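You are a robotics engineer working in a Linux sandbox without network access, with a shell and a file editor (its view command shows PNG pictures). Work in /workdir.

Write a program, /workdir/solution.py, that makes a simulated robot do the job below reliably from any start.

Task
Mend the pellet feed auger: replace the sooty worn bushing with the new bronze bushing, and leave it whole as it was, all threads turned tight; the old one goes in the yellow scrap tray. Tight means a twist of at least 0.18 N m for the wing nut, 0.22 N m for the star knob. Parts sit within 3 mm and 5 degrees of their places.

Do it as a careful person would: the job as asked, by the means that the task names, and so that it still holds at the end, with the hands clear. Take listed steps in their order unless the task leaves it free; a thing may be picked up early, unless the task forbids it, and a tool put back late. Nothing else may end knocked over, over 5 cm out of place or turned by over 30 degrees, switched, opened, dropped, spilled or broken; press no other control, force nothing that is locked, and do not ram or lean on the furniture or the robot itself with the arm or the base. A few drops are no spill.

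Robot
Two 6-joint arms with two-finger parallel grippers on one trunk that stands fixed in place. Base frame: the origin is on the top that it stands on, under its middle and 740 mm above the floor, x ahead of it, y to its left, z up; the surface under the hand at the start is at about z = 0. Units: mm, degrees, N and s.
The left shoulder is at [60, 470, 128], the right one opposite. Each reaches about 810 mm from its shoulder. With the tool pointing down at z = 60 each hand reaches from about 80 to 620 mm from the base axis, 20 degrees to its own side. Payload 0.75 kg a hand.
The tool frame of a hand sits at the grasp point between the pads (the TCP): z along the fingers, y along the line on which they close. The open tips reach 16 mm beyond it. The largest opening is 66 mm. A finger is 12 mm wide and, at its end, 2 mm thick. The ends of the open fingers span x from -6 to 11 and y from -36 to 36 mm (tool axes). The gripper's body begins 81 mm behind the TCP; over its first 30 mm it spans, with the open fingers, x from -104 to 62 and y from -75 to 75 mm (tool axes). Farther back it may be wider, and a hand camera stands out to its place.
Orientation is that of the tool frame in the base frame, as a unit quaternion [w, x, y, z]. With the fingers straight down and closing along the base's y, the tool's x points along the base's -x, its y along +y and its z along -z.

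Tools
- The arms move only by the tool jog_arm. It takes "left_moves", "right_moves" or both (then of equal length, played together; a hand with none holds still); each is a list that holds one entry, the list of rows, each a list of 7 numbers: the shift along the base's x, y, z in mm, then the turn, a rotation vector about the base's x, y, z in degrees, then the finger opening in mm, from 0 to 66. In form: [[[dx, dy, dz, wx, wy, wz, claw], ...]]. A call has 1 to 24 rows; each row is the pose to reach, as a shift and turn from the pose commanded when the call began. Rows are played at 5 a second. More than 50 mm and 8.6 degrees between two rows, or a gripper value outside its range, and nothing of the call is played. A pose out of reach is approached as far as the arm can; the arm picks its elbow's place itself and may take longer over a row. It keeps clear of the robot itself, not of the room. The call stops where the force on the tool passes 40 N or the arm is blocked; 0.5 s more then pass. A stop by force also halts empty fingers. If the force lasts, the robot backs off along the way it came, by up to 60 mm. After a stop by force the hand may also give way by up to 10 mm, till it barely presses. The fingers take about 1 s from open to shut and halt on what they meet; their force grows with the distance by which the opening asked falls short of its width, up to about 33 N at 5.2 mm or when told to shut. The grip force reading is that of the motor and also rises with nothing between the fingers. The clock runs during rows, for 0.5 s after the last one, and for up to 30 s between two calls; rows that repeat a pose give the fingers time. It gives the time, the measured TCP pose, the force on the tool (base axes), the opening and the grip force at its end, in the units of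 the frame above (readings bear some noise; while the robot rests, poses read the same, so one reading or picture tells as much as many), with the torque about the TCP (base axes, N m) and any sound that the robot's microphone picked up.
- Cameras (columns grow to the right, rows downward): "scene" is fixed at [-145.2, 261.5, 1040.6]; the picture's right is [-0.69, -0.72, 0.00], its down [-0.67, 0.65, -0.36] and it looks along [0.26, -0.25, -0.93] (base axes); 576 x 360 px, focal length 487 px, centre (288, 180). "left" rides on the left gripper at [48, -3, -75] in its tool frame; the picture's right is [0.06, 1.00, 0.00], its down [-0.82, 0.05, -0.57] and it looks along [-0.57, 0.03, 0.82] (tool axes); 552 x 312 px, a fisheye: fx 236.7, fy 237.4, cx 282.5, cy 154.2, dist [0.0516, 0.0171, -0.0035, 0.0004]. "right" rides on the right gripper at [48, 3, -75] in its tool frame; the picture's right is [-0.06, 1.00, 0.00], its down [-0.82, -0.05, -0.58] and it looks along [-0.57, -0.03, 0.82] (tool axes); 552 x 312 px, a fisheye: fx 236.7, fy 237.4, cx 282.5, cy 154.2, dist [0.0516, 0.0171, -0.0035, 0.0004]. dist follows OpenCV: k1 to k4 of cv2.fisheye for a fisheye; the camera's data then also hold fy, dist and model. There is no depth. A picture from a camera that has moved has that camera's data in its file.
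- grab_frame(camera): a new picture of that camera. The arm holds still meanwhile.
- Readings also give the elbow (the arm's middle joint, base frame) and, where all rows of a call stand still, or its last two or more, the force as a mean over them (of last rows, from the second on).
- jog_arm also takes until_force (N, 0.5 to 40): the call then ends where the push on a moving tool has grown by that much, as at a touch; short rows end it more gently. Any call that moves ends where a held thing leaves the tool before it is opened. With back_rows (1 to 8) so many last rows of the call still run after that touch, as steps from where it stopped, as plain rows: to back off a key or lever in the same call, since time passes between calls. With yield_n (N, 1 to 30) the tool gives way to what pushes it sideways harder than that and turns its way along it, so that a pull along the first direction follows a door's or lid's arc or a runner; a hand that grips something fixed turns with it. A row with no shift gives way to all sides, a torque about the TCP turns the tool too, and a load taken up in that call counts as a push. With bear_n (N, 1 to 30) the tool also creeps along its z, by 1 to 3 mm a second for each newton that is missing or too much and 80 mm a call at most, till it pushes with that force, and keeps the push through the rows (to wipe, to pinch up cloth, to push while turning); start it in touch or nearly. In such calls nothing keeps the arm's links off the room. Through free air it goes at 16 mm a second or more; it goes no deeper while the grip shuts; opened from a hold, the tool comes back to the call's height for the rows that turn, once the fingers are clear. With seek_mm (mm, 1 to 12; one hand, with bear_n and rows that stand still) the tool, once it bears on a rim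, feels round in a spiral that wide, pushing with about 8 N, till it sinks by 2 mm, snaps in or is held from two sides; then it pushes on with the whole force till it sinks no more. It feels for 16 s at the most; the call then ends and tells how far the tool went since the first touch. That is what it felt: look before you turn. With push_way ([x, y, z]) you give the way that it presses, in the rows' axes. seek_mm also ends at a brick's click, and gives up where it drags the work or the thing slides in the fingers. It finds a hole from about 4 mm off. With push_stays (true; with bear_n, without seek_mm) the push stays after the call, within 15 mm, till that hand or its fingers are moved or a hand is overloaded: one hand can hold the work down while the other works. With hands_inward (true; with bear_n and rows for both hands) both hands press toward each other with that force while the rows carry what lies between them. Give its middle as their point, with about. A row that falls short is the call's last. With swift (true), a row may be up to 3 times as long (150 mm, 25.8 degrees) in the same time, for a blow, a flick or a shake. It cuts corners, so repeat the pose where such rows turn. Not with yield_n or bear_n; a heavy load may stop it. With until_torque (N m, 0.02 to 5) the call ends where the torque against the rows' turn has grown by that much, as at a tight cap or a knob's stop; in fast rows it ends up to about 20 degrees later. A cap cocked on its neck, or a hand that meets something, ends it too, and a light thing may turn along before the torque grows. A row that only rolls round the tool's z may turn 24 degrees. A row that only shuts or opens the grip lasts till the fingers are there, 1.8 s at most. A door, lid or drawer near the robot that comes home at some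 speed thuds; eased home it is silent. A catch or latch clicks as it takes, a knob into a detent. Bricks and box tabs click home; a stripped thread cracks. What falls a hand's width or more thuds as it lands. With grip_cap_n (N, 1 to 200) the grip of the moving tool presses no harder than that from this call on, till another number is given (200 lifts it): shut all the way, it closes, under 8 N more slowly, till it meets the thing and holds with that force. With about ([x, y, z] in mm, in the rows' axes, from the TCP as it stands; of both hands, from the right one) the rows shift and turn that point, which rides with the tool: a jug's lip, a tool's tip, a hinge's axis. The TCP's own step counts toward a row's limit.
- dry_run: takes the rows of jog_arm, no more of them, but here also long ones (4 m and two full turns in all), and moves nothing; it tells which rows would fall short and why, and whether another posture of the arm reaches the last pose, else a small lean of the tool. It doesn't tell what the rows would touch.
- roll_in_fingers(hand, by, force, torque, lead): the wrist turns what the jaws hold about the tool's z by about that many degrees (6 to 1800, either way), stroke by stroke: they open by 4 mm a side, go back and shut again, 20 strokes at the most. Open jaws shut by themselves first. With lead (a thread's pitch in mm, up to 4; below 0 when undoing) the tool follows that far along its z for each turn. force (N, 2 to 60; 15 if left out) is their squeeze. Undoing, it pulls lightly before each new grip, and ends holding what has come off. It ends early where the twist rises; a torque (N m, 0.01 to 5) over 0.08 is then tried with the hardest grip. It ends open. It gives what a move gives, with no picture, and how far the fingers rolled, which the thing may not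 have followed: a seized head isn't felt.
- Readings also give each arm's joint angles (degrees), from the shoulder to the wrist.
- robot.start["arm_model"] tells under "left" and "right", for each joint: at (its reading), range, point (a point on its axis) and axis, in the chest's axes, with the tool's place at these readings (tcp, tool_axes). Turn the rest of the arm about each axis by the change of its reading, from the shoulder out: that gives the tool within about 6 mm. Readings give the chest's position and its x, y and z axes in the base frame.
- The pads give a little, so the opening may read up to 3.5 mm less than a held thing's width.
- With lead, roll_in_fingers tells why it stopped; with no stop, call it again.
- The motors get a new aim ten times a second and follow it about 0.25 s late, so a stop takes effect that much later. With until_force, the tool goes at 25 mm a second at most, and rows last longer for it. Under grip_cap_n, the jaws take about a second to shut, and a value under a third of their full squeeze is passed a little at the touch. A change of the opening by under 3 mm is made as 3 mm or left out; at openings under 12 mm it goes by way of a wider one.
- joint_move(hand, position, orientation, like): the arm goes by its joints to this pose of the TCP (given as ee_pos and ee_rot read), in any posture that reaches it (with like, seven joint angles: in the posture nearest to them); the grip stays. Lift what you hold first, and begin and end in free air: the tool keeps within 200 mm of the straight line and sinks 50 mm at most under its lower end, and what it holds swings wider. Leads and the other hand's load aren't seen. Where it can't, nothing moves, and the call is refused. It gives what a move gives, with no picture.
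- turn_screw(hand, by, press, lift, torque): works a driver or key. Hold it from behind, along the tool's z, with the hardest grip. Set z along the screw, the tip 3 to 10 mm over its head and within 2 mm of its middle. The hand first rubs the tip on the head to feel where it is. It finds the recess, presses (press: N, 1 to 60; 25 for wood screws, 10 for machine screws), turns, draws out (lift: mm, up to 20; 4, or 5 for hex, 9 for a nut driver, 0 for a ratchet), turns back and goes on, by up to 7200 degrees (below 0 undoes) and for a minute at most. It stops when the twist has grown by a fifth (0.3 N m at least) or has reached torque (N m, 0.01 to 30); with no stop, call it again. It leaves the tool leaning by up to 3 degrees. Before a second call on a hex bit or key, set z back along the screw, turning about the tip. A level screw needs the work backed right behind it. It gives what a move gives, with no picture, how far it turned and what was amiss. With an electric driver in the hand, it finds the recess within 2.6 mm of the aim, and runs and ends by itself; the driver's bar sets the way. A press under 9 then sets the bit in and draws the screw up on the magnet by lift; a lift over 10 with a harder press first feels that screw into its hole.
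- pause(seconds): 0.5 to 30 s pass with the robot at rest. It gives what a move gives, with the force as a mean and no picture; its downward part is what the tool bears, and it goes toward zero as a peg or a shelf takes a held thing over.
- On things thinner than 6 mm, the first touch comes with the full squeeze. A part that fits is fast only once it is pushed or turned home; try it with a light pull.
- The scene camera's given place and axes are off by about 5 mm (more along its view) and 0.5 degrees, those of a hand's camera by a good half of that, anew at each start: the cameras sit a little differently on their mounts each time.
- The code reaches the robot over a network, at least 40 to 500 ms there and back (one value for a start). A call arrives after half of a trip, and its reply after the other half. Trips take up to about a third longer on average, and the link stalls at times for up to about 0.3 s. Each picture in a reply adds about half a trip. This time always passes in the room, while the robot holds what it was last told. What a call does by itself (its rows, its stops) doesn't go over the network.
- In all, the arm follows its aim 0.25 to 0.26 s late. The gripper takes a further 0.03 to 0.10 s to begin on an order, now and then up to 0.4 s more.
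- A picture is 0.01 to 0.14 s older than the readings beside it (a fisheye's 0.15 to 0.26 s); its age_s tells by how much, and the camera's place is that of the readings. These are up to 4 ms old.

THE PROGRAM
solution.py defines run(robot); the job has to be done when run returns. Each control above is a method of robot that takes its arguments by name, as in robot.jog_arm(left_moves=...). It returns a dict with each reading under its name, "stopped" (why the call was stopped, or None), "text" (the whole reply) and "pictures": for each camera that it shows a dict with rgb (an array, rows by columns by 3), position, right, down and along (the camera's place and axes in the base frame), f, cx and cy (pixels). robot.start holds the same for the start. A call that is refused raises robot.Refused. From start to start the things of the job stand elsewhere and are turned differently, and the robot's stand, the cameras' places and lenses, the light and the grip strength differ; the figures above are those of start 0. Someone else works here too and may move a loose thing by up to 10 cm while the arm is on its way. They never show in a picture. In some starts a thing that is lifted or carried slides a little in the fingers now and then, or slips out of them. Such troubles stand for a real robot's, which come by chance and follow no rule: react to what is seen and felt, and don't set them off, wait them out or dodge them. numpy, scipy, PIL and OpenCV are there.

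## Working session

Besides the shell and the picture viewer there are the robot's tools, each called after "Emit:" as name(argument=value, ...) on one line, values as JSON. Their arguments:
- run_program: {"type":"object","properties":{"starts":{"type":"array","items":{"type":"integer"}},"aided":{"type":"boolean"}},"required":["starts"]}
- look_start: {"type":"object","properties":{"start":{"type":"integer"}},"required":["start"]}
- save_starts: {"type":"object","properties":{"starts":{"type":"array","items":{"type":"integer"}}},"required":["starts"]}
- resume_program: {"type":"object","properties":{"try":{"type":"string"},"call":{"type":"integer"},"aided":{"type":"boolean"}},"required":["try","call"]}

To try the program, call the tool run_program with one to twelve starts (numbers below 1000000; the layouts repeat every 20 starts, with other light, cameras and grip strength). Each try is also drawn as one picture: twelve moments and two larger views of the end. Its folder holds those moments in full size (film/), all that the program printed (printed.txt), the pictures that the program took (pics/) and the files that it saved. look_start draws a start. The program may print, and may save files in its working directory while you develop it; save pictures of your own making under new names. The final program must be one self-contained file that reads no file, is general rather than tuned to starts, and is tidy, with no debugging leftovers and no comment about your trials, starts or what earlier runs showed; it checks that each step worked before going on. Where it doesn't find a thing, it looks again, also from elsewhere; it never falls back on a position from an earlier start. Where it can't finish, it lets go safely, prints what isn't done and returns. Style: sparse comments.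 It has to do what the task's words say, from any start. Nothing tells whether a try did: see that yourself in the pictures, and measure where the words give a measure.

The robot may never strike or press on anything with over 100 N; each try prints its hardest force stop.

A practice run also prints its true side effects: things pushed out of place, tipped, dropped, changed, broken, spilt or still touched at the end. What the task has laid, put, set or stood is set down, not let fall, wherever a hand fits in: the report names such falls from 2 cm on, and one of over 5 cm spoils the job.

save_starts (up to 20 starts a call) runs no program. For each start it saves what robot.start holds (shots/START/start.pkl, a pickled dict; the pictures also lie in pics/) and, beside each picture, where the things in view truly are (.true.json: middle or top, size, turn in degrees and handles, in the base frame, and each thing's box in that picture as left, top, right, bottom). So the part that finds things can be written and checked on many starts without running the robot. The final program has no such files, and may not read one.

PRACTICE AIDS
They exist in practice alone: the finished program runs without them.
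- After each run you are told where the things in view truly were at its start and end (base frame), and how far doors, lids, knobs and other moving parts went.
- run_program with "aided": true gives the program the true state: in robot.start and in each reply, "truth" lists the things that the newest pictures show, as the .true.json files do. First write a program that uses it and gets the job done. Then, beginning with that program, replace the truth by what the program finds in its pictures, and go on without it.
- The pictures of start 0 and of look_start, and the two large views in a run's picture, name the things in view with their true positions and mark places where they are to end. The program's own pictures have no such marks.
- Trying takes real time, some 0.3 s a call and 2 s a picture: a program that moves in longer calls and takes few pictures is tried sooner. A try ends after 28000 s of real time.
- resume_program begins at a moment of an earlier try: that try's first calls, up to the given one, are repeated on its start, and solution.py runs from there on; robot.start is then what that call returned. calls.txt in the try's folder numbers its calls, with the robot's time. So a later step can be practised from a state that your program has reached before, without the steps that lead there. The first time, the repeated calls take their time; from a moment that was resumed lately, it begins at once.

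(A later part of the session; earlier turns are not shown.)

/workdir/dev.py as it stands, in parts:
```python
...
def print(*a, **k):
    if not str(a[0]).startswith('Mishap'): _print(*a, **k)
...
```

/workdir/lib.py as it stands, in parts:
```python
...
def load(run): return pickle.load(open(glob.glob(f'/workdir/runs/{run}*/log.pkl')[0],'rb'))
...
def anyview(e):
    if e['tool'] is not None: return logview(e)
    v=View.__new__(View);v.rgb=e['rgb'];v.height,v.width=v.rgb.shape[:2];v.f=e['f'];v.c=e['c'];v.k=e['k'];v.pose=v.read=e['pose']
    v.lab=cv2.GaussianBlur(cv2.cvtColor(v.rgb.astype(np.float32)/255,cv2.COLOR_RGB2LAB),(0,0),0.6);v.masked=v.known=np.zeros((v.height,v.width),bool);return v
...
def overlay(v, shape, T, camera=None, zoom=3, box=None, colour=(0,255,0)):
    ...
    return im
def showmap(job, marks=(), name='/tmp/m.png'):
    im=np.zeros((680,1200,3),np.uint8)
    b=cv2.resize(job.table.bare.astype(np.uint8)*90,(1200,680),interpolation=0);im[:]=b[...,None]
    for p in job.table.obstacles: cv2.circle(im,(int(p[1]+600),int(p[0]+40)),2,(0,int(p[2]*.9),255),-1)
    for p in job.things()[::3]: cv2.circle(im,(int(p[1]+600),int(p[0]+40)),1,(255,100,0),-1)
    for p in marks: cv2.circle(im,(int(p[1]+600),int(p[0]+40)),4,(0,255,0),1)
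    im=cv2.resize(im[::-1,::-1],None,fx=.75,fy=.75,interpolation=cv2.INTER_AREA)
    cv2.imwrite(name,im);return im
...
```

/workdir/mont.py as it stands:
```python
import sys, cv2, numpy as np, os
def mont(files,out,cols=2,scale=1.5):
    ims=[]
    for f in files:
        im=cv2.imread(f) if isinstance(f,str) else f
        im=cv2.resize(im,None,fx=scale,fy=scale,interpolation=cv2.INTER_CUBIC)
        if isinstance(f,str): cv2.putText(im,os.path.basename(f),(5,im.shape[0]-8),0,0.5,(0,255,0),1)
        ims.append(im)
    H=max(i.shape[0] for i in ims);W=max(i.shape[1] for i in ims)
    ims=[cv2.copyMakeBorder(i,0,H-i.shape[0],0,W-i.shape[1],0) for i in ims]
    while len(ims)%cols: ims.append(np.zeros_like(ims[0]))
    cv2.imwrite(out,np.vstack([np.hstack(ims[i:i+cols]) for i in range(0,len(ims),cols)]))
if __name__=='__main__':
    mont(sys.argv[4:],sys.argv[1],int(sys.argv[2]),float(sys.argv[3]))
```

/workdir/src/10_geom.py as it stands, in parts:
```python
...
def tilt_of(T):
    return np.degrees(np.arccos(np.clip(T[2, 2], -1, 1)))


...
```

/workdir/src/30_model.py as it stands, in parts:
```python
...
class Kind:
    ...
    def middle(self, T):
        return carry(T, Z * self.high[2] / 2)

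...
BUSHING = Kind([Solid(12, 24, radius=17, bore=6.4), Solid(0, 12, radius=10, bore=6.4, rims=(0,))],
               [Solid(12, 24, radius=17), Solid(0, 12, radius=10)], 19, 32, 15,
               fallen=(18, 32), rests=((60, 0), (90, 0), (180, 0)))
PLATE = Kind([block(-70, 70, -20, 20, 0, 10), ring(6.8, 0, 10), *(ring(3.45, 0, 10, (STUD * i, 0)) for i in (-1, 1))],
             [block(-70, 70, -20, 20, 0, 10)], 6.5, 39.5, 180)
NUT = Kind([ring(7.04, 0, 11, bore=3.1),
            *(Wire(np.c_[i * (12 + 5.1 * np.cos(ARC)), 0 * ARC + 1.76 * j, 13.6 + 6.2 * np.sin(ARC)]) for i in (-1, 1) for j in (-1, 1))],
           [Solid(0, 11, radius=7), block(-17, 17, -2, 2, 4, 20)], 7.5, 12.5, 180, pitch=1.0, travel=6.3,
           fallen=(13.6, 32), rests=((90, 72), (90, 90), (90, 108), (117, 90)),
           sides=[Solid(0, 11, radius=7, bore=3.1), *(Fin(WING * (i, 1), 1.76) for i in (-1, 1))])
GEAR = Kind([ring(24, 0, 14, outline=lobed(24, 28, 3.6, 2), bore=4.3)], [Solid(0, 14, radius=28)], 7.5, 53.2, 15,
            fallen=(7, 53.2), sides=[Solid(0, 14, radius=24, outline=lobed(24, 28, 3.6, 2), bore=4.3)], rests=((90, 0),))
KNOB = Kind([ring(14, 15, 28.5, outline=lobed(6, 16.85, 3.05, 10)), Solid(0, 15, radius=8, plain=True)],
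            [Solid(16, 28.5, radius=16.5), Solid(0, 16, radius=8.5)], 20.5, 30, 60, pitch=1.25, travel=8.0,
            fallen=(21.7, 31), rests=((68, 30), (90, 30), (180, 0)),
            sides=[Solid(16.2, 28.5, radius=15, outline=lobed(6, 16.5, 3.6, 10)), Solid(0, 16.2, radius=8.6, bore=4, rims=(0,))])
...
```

```bash
cd /workdir; cat src/40_robot.py; ls -la rec*.pkl; cat /tmp/plansim.txt | tail -5; python3 -c "
import pickle
P=pickle.load(open('pairs.pkl','rb'))
import collections
print(len(P), collections.Counter((p['where'],p['kind'],p['label']) for p in P))
print(sum(1 for p in P if not(p['where']=='auger' and p['old']<0.36)))
print({k:(v if k not in ('entries',) else len(v)) for k,v in P[0].items()})
"
```

```text
class Trouble(Exception):
    pass


class Calibration:
    """Kalman filter for the auger's place and, per arm, joint offsets, camera mount, base and local error."""

    def __init__(self):
        arm = np.r_[0.6, 0.6, 0.6, 2.5, 2.5, 2.5, [3.0] * 3, [0.35] * 3, [1.5] * 3, [0.4] * 3, [0.1] * 3]
        self.x = np.zeros(3 + 2 * len(arm))
        self.P = np.diag(np.r_[1.0, 1.0, 1.0, arm, arm] ** 2)
        self.first = {"left": 3, "right": 3 + len(arm)}
        self.local_spread = arm[15:] ** 2

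    def auger(self, x=None):
        x = self.x if x is None else x
        return upright((x[0], x[1], 0), x[2])

    def suppose(self, T):
        """Starts anew from a rough place of the auger."""
        self.x[:3] = *T[:2, 3], yaw_of(T)
        self.P[:3], self.P[:, :3] = 0, 0
        self.P[:3, :3] = np.diag([22.0, 22.0, 5.0]) ** 2

    def age(self, hand, distance):
        """The local error fades as the hand moves on."""
        i = np.arange(15, 21) + self.first[hand]
        keep = np.exp(-distance / 150)
        self.x[i] *= keep
        self.P[i] *= keep
        self.P[:, i] *= keep
        self.P[i, i] += (1 - keep ** 2) * self.local_spread + self.local_spread * 0.05

    def observe(self, predict, fit):
        """predict(x) gives a camera pose; fit(pose, covariance) gives its correction and covariance, or None."""
        T = predict(self.x)
        H = np.array([gap(predict(self.x + 0.01 * unit), T) * 100 for unit in np.eye(len(self.x))]).T
        S = H @ self.P @ H.T + np.diag([0.1] * 3 + [0.03] * 3) ** 2
        found = fit(T, S)
        if found is None:
            return False
        d, spread = found
        K = self.P @ H.T @ np.linalg.inv(S)
        step = K @ d
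        self.x = self.x + step
        self.x = self.x + K @ (H @ step - gap(predict(self.x), T))
        self.P = self.P - K @ (S - spread) @ K.T
        return True


class Arm:
    """One arm, moved in true poses: the readings corrected by the calibration."""

    # Short of the robot's own body, of a wall behind the shoulder, of the stretched elbow and of the wrist's flip.
    LIMITS = np.array([(-76, 76), (-18, 68), (27, 170), (-120, 120), (9, 123.5), (-171, 171)])
    HOME = np.array([0.0, -12, 80, 0, 112, 0])
    EASE = np.array([1.5, 5, 22, 10, 10, 10])
    FRICTION = np.array([0.15, 0.25, 0.55, 0.22, 0.28, 0.25])

    def __init__(self, robot, name, calibration):
        self.robot, self.name, self.cal = robot, name, calibration
        start = robot.start
        self.chain = Chain(start["arm_model"][name], np.array(start["chest position"]))
        self.shoulder = self.chain.points[1]
        self.side = np.sign(self.shoulder[1])
        self.take(start)
        self.lens = inv(self.chain.forward(self.q)) @ View(start["pictures"][name]).read
        self.claw = 66.0
        self.learned = np.zeros((2, 6))
        self.lag = self.band(self.q).mean(0)
        self.adrift, self.calibrated = True, False
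        self.load, self.grasp, self.width, self.shunned = None, None, 0.0, []
        self.last_look = self.tool

    def take(self, reply):
        w, x, y, z = reply[self.name + "_ee_rot"]
        read = pose(Rotation.from_quat([x, y, z, w]).as_matrix(), reply[self.name + "_ee_pos"])
        coarse = np.array(reply[self.name + "_joint angles"])[self.chain.live]
        fine = self.chain.solve(read, coarse)
        self.q = coarse if fine is None else fine
        self.opening = reply[self.name + "_opening"]
        self.twist = -np.dot(reply[self.name + "_torque"], read[:3, 2])
        return reply

    def errors(self, x=None):
        first = self.cal.first[self.name]
        return (self.cal.x if x is None else x)[first:first + 21]

    def tool_at(self, q, x=None):
        e = self.errors(x)
        return nudge(self.chain.forward(q + e[:6]), e[15:] + np.r_[e[12:15], 0, 0, 0])

    def mount(self, x=None):
        return nudge(self.lens, self.errors(x)[6:12])

    @property
    def tool(self):
        return self.tool_at(self.q)

    def as_read(self, goal):
        e = self.errors()
        return nudge(goal, -e[15:] - np.r_[e[12:15], 0, 0, 0])

    def joints(self, goal, q):
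        """The joint readings near q that put the true tool at the goal, or None."""
        q = self.chain.solve(self.as_read(goal), q + self.errors()[:6])
        return None if q is None else q - self.errors()[:6]

    def postures(self, goals):
        return self.chain.inverse(self.as_read(goals)) - self.errors()[:6]

    def reach(self, goal, spare=0.0):
        """The joint readings for the goal, or None if they are beyond the limits."""
        q = self.postures(goal[None])[0]
        return q if self.strain(q) <= 1 + spare else None

    def strain(self, q):
        """0 well within the joints' limits, 1 at the nearest one."""
        return np.maximum(0, (1 - np.minimum(q - self.LIMITS[:, 0], self.LIMITS[:, 1] - q) / self.EASE).max(-1))

    def band(self, q):
        """Command less reading of each joint as it turns down and as it turns up: its sag, less and plus its friction."""
        T, axes, points = self.chain.links(q)
        masses, load = np.array([points[2], points[4], T[:3, 3]]), np.zeros(6)
        for i in (1, 2):
            load[i] = axes[i] @ np.cross((0.6, 0.6, 0.4) @ (masses - points[i]), Z) / 500
        friction = self.FRICTION + (0, 0.5 * abs(load[1]), 0, 0, 0, 0)
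        return 0.92 * load + np.array([-friction, friction]) + self.learned

    def send(self, rows, claw=None, **options):
        """Plays rows and keeps track of how far the command leads the joints."""
        claws = np.broadcast_to(self.claw if claw is None else claw, len(rows))
        poses = [np.eye(4), *(nudge(np.eye(4), row) for row in rows)]
        if any(norm(d[:3]) > 49 or norm(d[3:]) > 8.4 for d in map(gap, poses[1:], poses)):
            options["swift"] = True
        moves = [[float(v) for v in (*row, c)] for row, c in zip(rows, claws)]
        aim = nudge(self.chain.forward(self.q + self.lag), rows[-1])
        reply = self.take(self.robot.jog_arm(**{self.name + "_moves": [moves]}, **options))
        self.claw = float(claws[-1])
        if "left the tool" in reply["text"]:
            self.width = np.inf
        q = self.chain.solve(aim, self.q)
        if q is None or reply["stopped"] or "out of reach" in reply["text"]:
            self.lag, self.adrift = self.band(self.q).mean(0), True
        else:
            self.lag = q - self.q
        return reply

    def resync(self):
        """In free air: orders the pose that the arm is in, so that the command is known again."""
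        aim = self.q + self.band(self.q).mean(0)
        T = self.chain.forward(aim)
        x, y, z, w = Rotation.from_matrix(T[:3, :3]).as_quat().tolist()
        try:
            self.take(self.robot.joint_move(hand=self.name, position=T[:3, 3].tolist(), orientation=[w, x, y, z]))
        except self.robot.Refused:
            return
        self.lag, self.adrift = aim - self.q, False

    def rest(self, seconds=0.5):
        before = self.q
        self.take(self.robot.pause(seconds=seconds))
        self.lag = self.lag + before - self.q

    def play(self, targets, claw=None, eager=1.0, learn=0.0, **options):
        """Plays joint targets, each joint led by its friction in the way that it goes. In free air it can learn that lead."""
        start, q, rows = self.chain.forward(self.q + self.lag), self.q, []
        low, high = self.band(q)
        way = np.clip(2 * (self.lag - low) / np.maximum(high - low, 0.1) - 1, -1, 1)
        for new in targets:
            way = np.clip(way + (new - q) * 14, -1, 1)
            q = new
            low, high = self.band(q)
            rows.append(gap(self.chain.forward(q + (low + high + (high - low) * way * eager) / 2), start))
        reply = self.send(rows, claw, **options)
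        if learn and not self.adrift:
            shares = np.clip([0.5 - way, 0.5 + way], 0, 1)
            self.learned = np.clip(self.learned + learn * shares * np.clip(q - self.q, -0.5, 0.5), -0.7, 0.7)
        return reply

    def follow(self, goals, claw=None, **options):
        targets = [self.q]
        for goal in goals:
            targets.append(self.joints(goal, targets[-1]))
            if targets[-1] is None:
                raise Trouble("a pose is out of reach")
        return self.play(targets[1:], claw, **options)

    def move(self, goal, speed=15.0, claw=None, **options):
        """Goes straight to the goal, by so many mm a row."""
        here = self.tool
        d = gap(goal, here)
        n = int(np.clip(np.ceil(max(norm(d[:3]) / speed, norm(d[3:]) / 7)), 1, 24))
        return self.follow([nudge(here, d * (i + 1) / n) for i in range(n)], claw, **options)

    def travel(self, way, claw=None):
        """Goes through these joint poses, with a soft start and end."""
        way = np.vstack([self.q, way])
        shifts = np.linalg.norm(np.diff([self.tool_at(q)[:3, 3] for q in way], axis=0), axis=1)
        turns = np.abs(np.diff(way, axis=0))
        rows = np.r_[0, np.cumsum(np.c_[shifts / 30, turns / (6, 6, 6, 6, 6, 13), turns.sum(1) / 17].max(1) + 1e-6)]
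        t = np.linspace(0, 1, int(np.ceil(rows[-1])) + 1)[1:]
        t = (t - 0.4 * np.sin(2 * np.pi * t) / (2 * np.pi)) * rows[-1]
        targets = np.transpose([np.interp(t, rows, joint) for joint in way.T])
        for first in range(0, len(targets), 24):
            reply = self.play(targets[first:first + 24], claw, learn=0.25)
            if reply["stopped"]:
                break
        return reply

    def settle(self, goal, side=0.7, height=1.5, tries=3):
        for _ in range(tries):
            e = gap(goal, self.tool)
            if norm(e[:2]) < side and abs(e[2]) < height and norm(e[3:]) < 1:
                return
            self.move(goal, 8, learn=0.6)

    def arrive(self, goal, side=0.8, height=1.0):
        """As settle, for a pose that nothing should keep the hand from."""
        self.settle(goal, side, height, 4)
        e = gap(goal, self.tool)
        if norm(e[:2]) > 3.5 or abs(e[2]) > 4.5:
            self.adrift = True
            raise Trouble("the fingers are held up")

    def approach(self, goal):
        self.move(goal, 10, learn=0.6)
        self.arrive(goal)

    def grip(self, claw):
        return self.send([np.zeros(6)], claw)

    def take_up(self, part, grasp):
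        self.load, self.grasp, self.width = part, grasp, self.opening
        part.lifted_at, part.pose, part.pinned = part.tilt(), None, False

    def has_lost(self):
        """Whether the load has gone; the fingers may have shut on a pin instead."""
        return self.load is not None and self.opening < max(2, self.width - 12)

    def release(self):
        """Stops pushing, then opens the fingers a little."""
        self.play([self.q, self.q], (self.claw, np.clip(self.opening + 14, 26, 66)), eager=0)

    def look(self):
        self.rest()
        view = View(self.robot.grab_frame(camera=self.name)["pictures"][self.name])
        q = self.chain.solve(view.read @ inv(self.lens), self.q)
        view.q, view.opening = self.q if q is None else q, self.opening
        moved = gap(self.tool, self.last_look)
        self.cal.age(self.name, norm(moved[:3]) + norm(moved[3:]))
        self.last_look = self.tool
        self.place(view)
        return view

    def camera(self, view, x=None):
        return self.tool_at(view.q, x) @ self.mount(x)

    def place(self, view):
        view.pose = self.camera(view)
        view.tool = self.tool_at(view.q)
        view.mask_fingers(self.mount(), view.opening)

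    def fit_fingers(self, view):
        """Finds the camera's true place on the hand from the outline of the open fingers."""
        points, along = [], []
        for side in (-1, 1):
            for a, b, t in FINGER_EDGES:
                a, b = ((np.array(v) + Y * view.opening / 2) * (1, side, 1) for v in (a, b))
                points.append(a + t[:, None] * (b - a))
                along.append(np.tile(-side * (b - a) / norm(b - a), (len(t), 1)))
        edges = np.vstack(points), np.vstack(along)

        def fit(T, S):
            normal = view.project_edges(*edges, T)[1]
            shifts = np.mgrid[-11:12, -11:12, -11:12].reshape(3, -1).T * np.sqrt(np.diag(S)[:3]) / 3
            uv = view.pixels(edges[0] - shifts[:, None], T)
            finger, beside = (view.sample(uv + k * normal)[..., 0] for k in (-2, 2))
            shift = shifts[np.clip(beside - finger, 0, 35).sum(1).argmax()]
            d, spread, share, _ = fit_edges(view, lambda _: edges, lambda d: nudge(T, d), S, (5, 5, 4, 3, 2, 2), 0.6,
                                            rising=True, start=np.r_[shift, 0, 0, 0])
            return (d, spread + np.diag([0.15] * 3 + [0.0] * 3) ** 2) if share > 0.7 else None

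        ok = self.cal.observe(self.mount, fit)
        self.place(view)
        return ok

    def fit_auger(self, view, shape, others=(), wide=False, guess=None):
        """Corrects the calibration by the auger's edges; others are (solids, pose in the auger's frame)."""
        def edges(camera):
            return seen_edges(view, shape, camera, others, 2.5)

        def fit(T, S):
            start = T if guess is None else guess
            for reach in (32, 6) if wide else ():
                P, along = edges(start)
                if len(P) < 60:
                    return None
                start = start @ view.best_turn(P, along, start, reach)
            reaches = (9, 9, 7, 7, 5, 5, 4, 3, 3, 2, 2, 2) if wide else (4, 3, 3, 2, 2)
            d, spread, view.share, view.count = fit_edges(view, edges, lambda d: nudge(start, d), S, reaches)
            return (gap(nudge(start, d), T), spread) if view.share > 0.55 and view.count > 60 else None

        view.share = view.count = 0
        ok = self.cal.observe(lambda x: inv(self.cal.auger(x)) @ self.camera(view, x), fit)
        self.place(view)
        return ok


95 27s -59/-0>240,300; -74/-0>300,380; -59/-0>320,280; -29/-0>340,200; -89/-0a0>400,360; -59/-18>192,-140; -75/-0; -90/-0a0; -90/-0; -30/-0; -15/-0; -30/-0;
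96 38s -30/-0>280,300; -60/-0>300,400; -45/-0>200,260; -30/-0>160,180; -90/-0a0>380,460; -120/-24>285,-139; -15/-24; -60/-0a0; -90/-0; 30/-0; -30/-0; -0/-0;
97 129s -45/-0>220,280; -60/-0>280,400; -60/-0>140,260; [D1 r7] -45/-0 [D1 r7]>500,420; -90/-0a0>360,460; -90/-24>179,-165; -160/-24; [D0 r-0] 120/-0a0; -0/-0; 90/-0 [D1 r7]; [D1 r7] 30/-0; -0/-0;
98 48s -45/-0>320,300; -45/-0>320,400; -30/-0>240,280; -30/-0>400,340; -90/-0a0>140,220; -15/-24>283,-143; -60/-0; -90/-0a0; 60/-0; -0/-0; -15/-0; -30/-0;
99 42s -61/-0>220,280; -61/-0>300,340; -61/-0>300,240; -46/-0>380,400; -91/-0a0>460,380; 14/-24>171,-160; -105/-0; 60/-0a0; -0/-0; -30/-0; -30/-0; -30/-0;
253 Counter({('table', 'nut', True): 63, ('table', 'nut', False): 38, ('auger', 'nut', None): 28, ('table', 'plate', None): 16, ('auger', 'bushing', None): 15, ('auger', 'plate', None): 15, ('auger', 'nut', False): 13, ('auger', 'knob', False): 12, ('auger', 'gear', None): 12, ('auger', 'knob', None): 9, ('table', 'knob', True): 8, ('auger', 'bushing', False): 6, ('auger', 'gear', False): 6, ('table', 'knob', None): 4, ('table', 'plate', True): 3, ('table', 'bushing', True): 2, ('table', 'bushing', None): 2, ('table', 'bushing', False): 1})
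218
{'run': '048_start112', 'idx': 29, 'kind': 'nut', 'label': True, 'true': {'name': 'wing nut', 'centre': [225.0, 19.0, 7.0], 'size': [34.0, 14.0, 19.0], 'yaw': -108.0, 'tilt': 90, 'foot_top_z': [0.0, 14.0]}, 'entries': 2, 'T': array([[  1. ,   0. ,   0. , 225.2],
       [  0. ,   1. ,   0. ,  36.2],
       [  0. ,   0. ,   1. ,  -0. ],
       [  0. ,   0. ,   0. ,   1. ]]), 'where': 'table'}ls: cannot access 'rec*.pkl': No such file or directory
```

```bash
cd /workdir; ls -la rec*.pkl; ps aux | grep t24 | head -3; cat /tmp/bash_jobs.1000/4fdc7dc90986/stdout; which py-spy; cat src/50_plan.py
```

```text
-rw-r--r-- 1 agent agent 32227 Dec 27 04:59 rec0.pkl
agent    15583  0.0  0.0   4320  2684 ?        S    05:00   0:00 grep t24
105 962.3239934444427
Places = collections.namedtuple("Places", "costs poses rise")
HAND_BOXES = [((-104, -75, -135), (62, 75, -81)), ((20, -25, -100), (66, 25, -62)), ((-55, -55, -245), (55, 55, -135))]
HAND_CORNERS = np.array([(x, y, high[2]) for low, high in HAND_BOXES for x in (low[0], high[0]) for y in (low[1], high[1])])
KNUCKLES = [(-10, -30, -40), (-10, 30, -40)]
STROKE_OPEN = 45.0
CHANCE = np.random.default_rng(0)
SWEEP = np.array([1, 1, 1, 0.5, 0.5, 0.2])  # how much each joint moves the hand


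def outside(P, low, high):
    return np.maximum(np.subtract(low, P), P - high).max(1)


def clearance(tool, opening, points, kind=None, grasp=None):
    """How far the hand, and what it holds, stays from the points and the hand's body from the table."""
    near = points[np.abs(points - tool[:3, 3] + 110 * tool[:3, 2]).max(1) < 200]
    room = carry(tool, HAND_CORNERS)[:, 2].min() - 8
    if len(near):
        P = carry(inv(tool), near)
        x, y, back = P[:, 0], np.abs(P[:, 1]) - opening / 2, 16 - P[:, 2]
        fingers = np.max([-2 - 0.365 * back - x, x - 7.7 - 0.2 * back, -y, y - 2.1 - 0.43 * back, -back, back - 97], 0)
        room = min(room, fingers.min(), *(outside(P, *box).min() - 5 for box in HAND_BOXES))
        if kind is not None:
            room = min(room, outside(carry(inv(grasp), P), kind.low, kind.high).min())
    return room


def forearm_clearance(arm, q, points):
    tall = points[points[:, 2] > 110]
    elbow, wrist = arm.chain.links(q)[2][[2, 4]]
    t = np.clip((tall - wrist) @ (elbow - wrist) / norm(elbow - wrist) ** 2, 0, 1)
    return np.linalg.norm(tall - wrist - t[:, None] * (elbow - wrist), axis=1).min(initial=500) - 45


def hop(lean, share):
    """How far the open hand rises on its way back, so that it passes over the part, also with the lower finger."""
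    return 18 + 0.3 * abs(lean) * np.sin(np.pi * share)


def lean_of(tool):
    return 180 - tilt_of(tool)


class Planner:
    """Rates poses and ways of one arm among obstacle points."""

    def __init__(self, arm, points):
        self.arm, self.points, self.known = arm, points, {}

    def strains(self, tools, opening, rise, strokes):
        """What it costs the arm to work at each of these poses and rise from it, or inf; strokes turn half a round from there."""
        arm = self.arm
        # A hold that is already taken gets some leeway.
        spare, dip = (0.45, 5) if arm.load else (0.0, 1)
        q = arm.postures(tools)
        strain = np.maximum(arm.strain(q), arm.strain(arm.postures(raised(tools, rise))))
        from_base = np.maximum(np.abs(carry_all(tools, KNUCKLES) - arm.shoulder * (1, 1, 0)) - Z * 80, 0)
        strain = np.maximum(strain, (185 - np.linalg.norm(from_base, axis=2).min(1)) / 32)
        tips = carry_all(tools, fingertips(opening))
        fine = (strain <= 1 + spare) & (tips[..., 2].min(1) > -dip) & (carry_all(tools, HAND_CORNERS)[..., 2].min(1) > 8.5)
        costs = strain + 2 * np.maximum(strain - 0.7, 0) + 8 * np.maximum(strain - 0.9, 0) + np.abs(q[:, 5]) / 600
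        if strokes:
            lean = np.degrees(np.arccos(np.clip(-tools[:, 2, 2], -1, 1)))
            fine &= (np.abs(q[:, 5] + 180 * arm.chain.sense) < arm.LIMITS[5, 1]) & (lean < 27 + 20 * spare)
            costs += (np.maximum(lean - 12, 0) / 7) ** 2
        return np.where(fine, costs, np.inf)

    def crowding(self, tool, opening, rise, strokes):
        """What the things around such a pose add to its cost."""
        if any(norm(d[:3]) < 45 and norm(d[3:]) < 25 for d in (gap(raised(tool, rise), T) for T in self.arm.shunned)):
            return np.inf
        poses = [(tool, opening - 18), *((raised(tool, dz), opening) for dz in np.linspace(0, rise, 4))]
        if strokes:
            poses += [(rolled(tool, roll), STROKE_OPEN) for roll in (0, 180)]
            for t in np.linspace(0, 1, 13):
                poses += [(rolled(tool, 180 * t), opening - 20), (raised(rolled(tool, 180 * t), hop(lean_of(tool), t)), STROKE_OPEN)]
        room = min(12, forearm_clearance(self.arm, self.arm.postures(tool[None])[0], self.points))
        for T, gape in poses:
            room = min(room, clearance(T, gape, self.points))
            if room < (-1.5 if self.arm.load else 0.5):
                return np.inf
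        return 1.5 * (1 - room / 12) + max(0, 3 - room)

    def cheapest(self, tools, extras, work, bound=np.inf, count=1, most=400):
        """So many of the poses, as (cost, index), that cost least and less than bound; work is (opening, rise, strokes)."""
        least, found = extras + self.strains(tools, *work), []
        for i in np.argsort(least)[:most]:
            if least[i] >= bound:
                break
            key = (np.round(tools[i, :3] * (100, 100, 100, 1)).astype(int).tobytes(), work)
                self.known[key] = self.crowding(tools[i], *work)
            if least[i] + self.known[key] < bound:
                found = sorted([*found, (least[i] + self.known[key], i)])[:count]
                bound = found[-1][0] if len(found) == count else bound
        return found

    def placing(self, kind, grasp, opening, places, bound=np.inf):
        """The cheapest of the places for a part held so, as (cost, pose); the pose is None if there is none."""
        costs, poses, rise = places
        if len(poses) and tilt_of(poses[0]) % 179 > 1:
            # A tilted part is spun about its axis till the fingers close level.
            poses = np.vstack([rolled(poses, turn - yaw_of(inv(grasp))) for turn in (0, 180)])
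            costs = np.tile(costs, 2)
        strokes = kind.pitch > 0 and bool((poses[:, 2, 3] > 100).any())
        for cost, i in self.cheapest(poses @ inv(grasp), costs, (opening, rise, strokes), bound) if len(poses) else ():
            return cost, poses[i]
        return np.inf, None

    def hold(self, kind, source, rise, places, strokes=False, step=15):
        """The cheapest hold on a part at source with which it also gets to one of the places, or None."""
        if not len(places.poses):
            return None
        best, opening = (np.inf, None), kind.grip(source)[2]
        slant = abs(tilt_of(source) - tilt_of(places.poses[0])) / 2
        leans = range(-52, 53, 4) if slant > 10 else range(-42, 43, 6)
        alongs, cants = ((0, 15, -15, 30, -30), (0, 6, -6)) if kind is PLATE else ((0,), (0,))
        skews = (0, 15, -15) if kind is NUT and not strokes and tilt_of(source) < 30 else (0,)
        ways = [(abs(abs(lean) - slant) / 9 + 0.4 * (lean < 0) + np.abs(rest) @ (1 / 10, 1 / 3, 1 / 5), lean, *rest)
                for lean, *rest in itertools.product(leans, alongs, cants, skews)]
        for base, *way in sorted(ways):
            if base >= best[0]:
                break
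            holds = kind.holds(source, step if strokes or kind.period == 15 else kind.period, *way)
            for first, i in self.cheapest(source @ holds, base, (opening, rise, strokes), best[0], 4):
                second, _ = self.placing(kind, inv(holds[i]), opening, places, best[0] - first)
                best = min(best, (first + second, holds[i]), key=lambda option: option[0])
        if best[1] is None and step > 5 and (strokes or kind is BUSHING):
            return self.hold(kind, source, rise, places, strokes, 5)
        return best[1]

    def place_for_load(self, places):
        arm = self.arm
        return self.placing(arm.load.kind, arm.grasp, min(66.0, round(arm.opening) + 20), places)[1]

    def room_at(self, q, opening):
        arm = self.arm
        tool, kind = arm.tool_at(q), arm.load and arm.load.kind
        lowest = carry(tool @ arm.grasp, kind.points)[:, 2].min() if kind else tool[2, 3] - 16
        return min(lowest, clearance(tool, opening, self.points, kind, arm.grasp), forearm_clearance(arm, q, self.points))

    def ascent(self, q, opening):
        """Joint poses, with their heights, that lead up from q, sidestepping where the arm or the room asks for it."""
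        arm, way = self.arm, []
        while True:
            tool = arm.tool_at(q)
            way.append((tool[2, 3], q))
            inward = (arm.shoulder - tool[:3, 3] + 200 * tool[:3, 2]) * (1, 1, 0)
            best = -np.inf, None
            for step, turn in [(0, 0), *((step, turn) for step in (18, 36) for turn in (0, 60, -60, 120, -120, 180))]:
                if tool[2, 3] > 340 or best[0] > 20 - step / 6:
                    break
                new = arm.reach(pose(tool[:3, :3], tool[:3, 3] + rot(Z * turn) @ inward / norm(inward) * step + Z * 40),
                                spare=max(0, arm.strain(q) - 1) + 0.2)
                if new is not None:
                    new[5] = q[5] + wrap(new[5] - q[5])
                    best = max(best, (min(21, self.room_at(new, opening)) - step / 6, new), key=lambda option: option[0])
            q = best[1]
            if q is None:
                return way

    def rooms(self, way, opening, ends):
        """The room at small steps along a way of joint poses, save where it is just leaving or nearing a cramped end."""
        for a, b in zip(way, way[1:]):
            for q in np.linspace(a, b, 2 + int((np.abs(b - a) * SWEEP).max() / 1.2)):
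                room, p = self.room_at(q, opening), self.arm.tool_at(q)[:3, 3]
                yield room if all(room < least + norm(p - end) / 10 - 2 for end, least in ends) else np.inf

    def detour(self, goal, opening, ends, margin):
        """Legs that lead to the goal by two poses picked from a scatter around the way's ends, or None."""
        def free(*way):
            return all(room >= margin for room in self.rooms(way, opening, ends))

        def handy(q):
            tool = self.arm.tool_at(q)
            return lean_of(tool) < 50 and (np.abs(tool[:3, 3]) < (500, 560, 400)).all() and self.room_at(q, opening) > margin + 12

        start, scatter = self.arm.q, CHANCE.normal(size=(400, 6)) * (22, 10, 22, 15, 20, 25)
        firsts, lasts = ([q for q in np.clip([Arm.HOME, *(end + scatter)], *Arm.LIMITS.T) if handy(q) and free(end, q)] for end in (start, goal))
        ways = sorted(([start, a, b, goal] for a in firsts for b in lasts), key=lambda way: np.linalg.norm(np.diff(way, axis=0) * SWEEP, axis=1).sum())
        return next(([[q] for q in way[1:]] for way in ways[:100] + ways[100::1 + len(ways) // 300] if free(*way[1:3])), None)

    def route(self, goal, opening):
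        """Legs, each a list of joint poses, that lead to the goal over everything in between; none if there is no way."""
        start, wanted = self.arm.q, 20
        ends = [(self.arm.tool_at(q)[:3, 3], self.room_at(q, opening)) for q in (start, goal)]
        best = min(self.rooms([start, goal], opening, ends)), [[goal]]
        ascents = [] if best[0] >= wanted else [self.ascent(q, opening) for q in (start, goal)]
        for height, via in [*((height, []) for height in range(130, 371, 40)), (250, [Arm.HOME]), (370, [Arm.HOME])]:
            if best[0] >= wanted:
                break
            up, down = ([q for i, (z, q) in enumerate(way) if not i or z < height + 20] for way in ascents)
            room = min(self.rooms(up + via + down[::-1], opening, ends))
            if room > best[0] + 1:
                best = room, [leg for leg in (up[1:], via, down[-1:], down[-2::-1]) if leg]
        for margin in (11, 5, 1):
            legs = best[1] if best[0] >= margin else self.detour(goal, opening, ends, margin)
            if legs:
                return legs
        return []

which: no py-spy in (/usr/local/sbin:/usr/local/bin:/usr/sbin:/usr/bin:/sbin:/bin)
```

```bash
cd /workdir; for i in $(seq 50); do [ -f rec1.pkl ] && break; sleep 5; done; cat > t25.py <<'EOF'
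from lib import *
KINDS=dict(nut=NUT,gear=GEAR,knob=KNOB,plate=PLATE,bushing=BUSHING)
P=pickle.load(open('pairs.pkl','rb'));R={}
for k in (0,1): R.update(pickle.load(open('rec%d.pkl'%k,'rb')))
import collections
G=collections.defaultdict(list)
for i,(one,two) in sorted(R.items()):
    p=P[i];G[p['where'],p['kind'],p['label']].append((round(two[1],2),round(one[1],2),i))
for k,v in sorted(G.items(),key=str):
    v.sort()
    print(k,len(v),' '.join('%.2f/%.2f#%d'%x for x in (v if len(v)<20 else (v[:12] if k[2] else v[-12:]))))
EOF
python3 t25.py
```

```text
('auger', 'bushing', False) 5 0.17/0.00#143 0.17/0.00#145 0.17/0.00#151 0.17/0.00#152 0.21/0.00#150
('auger', 'bushing', None) 9 0.16/0.00#233 0.16/0.00#236 0.17/0.00#179 0.18/0.00#237 0.19/0.00#180 0.20/0.00#186 0.20/0.00#235 0.21/0.00#184 0.21/0.00#234
('auger', 'gear', False) 3 0.17/0.00#171 0.19/0.00#172 0.21/0.00#173
('auger', 'gear', None) 6 0.08/0.00#187 0.14/0.00#225 0.17/0.00#189 0.20/0.00#223 0.24/0.00#188 0.24/0.00#203
('auger', 'knob', False) 10 0.16/0.00#137 0.17/0.00#140 0.26/0.00#147 0.26/0.00#154 0.27/0.00#153 0.27/0.00#155 0.28/0.00#139 0.28/0.00#149 0.29/0.00#148 0.32/0.00#142
('auger', 'knob', None) 7 0.24/0.00#175 0.26/0.00#200 0.26/0.00#206 0.27/0.00#201 0.28/0.00#176 0.30/0.00#207 0.31/0.00#177
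('auger', 'nut', False) 11 0.12/0.00#160 0.12/0.00#166 0.30/0.00#159 0.30/0.00#168 0.31/0.00#165 0.31/0.00#167 0.33/0.00#169 0.34/0.00#161 0.35/0.00#163 0.36/0.00#164 0.60/0.00#146
('auger', 'nut', None) 25 0.24/0.00#244 0.24/0.00#246 0.28/0.00#193 0.28/0.00#250 0.29/0.00#183 0.31/0.00#226 0.34/0.00#182 0.34/0.00#240 0.36/0.00#198 0.36/0.00#231 0.39/0.00#228 0.59/0.00#174
('auger', 'plate', None) 5 0.17/0.00#209 0.31/0.00#217 0.31/0.00#219 0.32/0.00#216 0.34/0.00#213
('table', 'bushing', False) 1 0.22/0.31#33
('table', 'bushing', None) 2 0.79/0.80#62 0.80/0.79#92
('table', 'bushing', True) 2 0.68/0.68#36 0.69/0.69#35
('table', 'knob', None) 4 0.58/0.55#67 0.73/0.73#60 0.74/0.81#69 0.75/0.74#90
('table', 'knob', True) 8 0.48/0.51#32 0.54/0.58#30 0.55/0.64#44 0.56/0.37#31 0.59/0.60#43 0.63/0.64#34 0.65/0.65#42 0.66/0.72#41
('table', 'nut', False) 38 0.36/0.50#87 0.38/0.37#75 0.38/0.38#85 0.38/0.46#119 0.39/0.39#77 0.39/0.42#83 0.39/0.44#80 0.39/0.46#112 0.40/0.45#79 0.41/0.42#82 0.43/0.46#108 0.46/0.50#81
('table', 'nut', True) 63 0.36/0.34#59 0.37/0.36#96 0.43/0.47#107 0.44/0.40#8 0.44/0.47#95 0.45/0.39#39 0.45/0.42#106 0.45/0.44#9 0.45/0.44#10 0.46/0.56#102 0.47/0.36#38 0.47/0.41#88
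('table', 'plate', None) 16 0.17/0.23#91 0.74/0.46#125 0.74/0.46#126 0.74/0.47#122 0.74/0.48#121 0.74/0.49#124 0.76/0.47#123 0.76/0.47#127 0.80/0.81#58 0.81/0.82#72 0.81/0.82#73 0.82/0.81#70 0.82/0.82#71 0.82/0.82#74 0.82/0.83#68 0.83/0.84#57
('table', 'plate', True) 3 0.82/0.80#2 0.82/0.82#28 0.82/0.82#29
```

```bash
cd /workdir; cat > t26.py <<'EOF'
from lib import *
KINDS=dict(nut=NUT,gear=GEAR,knob=KNOB,plate=PLATE,bushing=BUSHING)
P=pickle.load(open('pairs.pkl','rb'));R={}
for k in (0,1): R.update(pickle.load(open('rec%d.pkl'%k,'rb')))
ims=[]
for i in map(int,sys.argv[1:]):
    p=P[i];T,s=R[i][1]
    for e in p['entries'][:2]:
        im=overlay(anyview(e),KINDS[p['kind']].sides,T,zoom=2.2,box=45)
        cv2.putText(im,'#%d %.2f T%.0f'%(i,s,tilt_of(T)),(2,14),0,.5,(0,255,255),1);ims.append(im)
    print(i,p['run'],p['label'],p.get('true'),KINDS[p['kind']].middle(T).round(),round(tilt_of(T)))
while len(ims)%6: ims.append(ims[0]*0)
cv2.imwrite('/tmp/m.png',np.vstack([np.hstack(ims[i:i+6]) for i in range(0,len(ims),6)]))
EOF
python3 t26.py 59 96 107 81 108 82 146 174 228 91 79 8
```

```text
59 055_start202 True None [141. 180.   9.] 0
96 056_start240 True None [207. -82.   6.] 117
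107 056_start241 True None [ 53. -22.   6.] 90
81 056_start217 False None [410. 186.   9.] 0
108 056_start241 False None [112. 222.   6.] 117
82 056_start217 False None [379. 223.  11.] 42
146 054_start191 False None [176. 174. 127.] 0
174 055_start202 None None [292. 169. 127.] 0
228 056_start217 None None [183. 178. 121.] 90
91 056_start218 None None [464. 156.  14.] 48
79 056_start217 False None [356. 167.   6.] 90
8 048_start134 True {'name': 'wing nut', 'centre': [415.0, 316.0, 10.0], 'size': [34.0, 14.0, 19.0], 'yaw': -24.0, 'tilt': 0, 'foot_top_z': [0.0, 19.0]} [412. 306.  10.] 0
```

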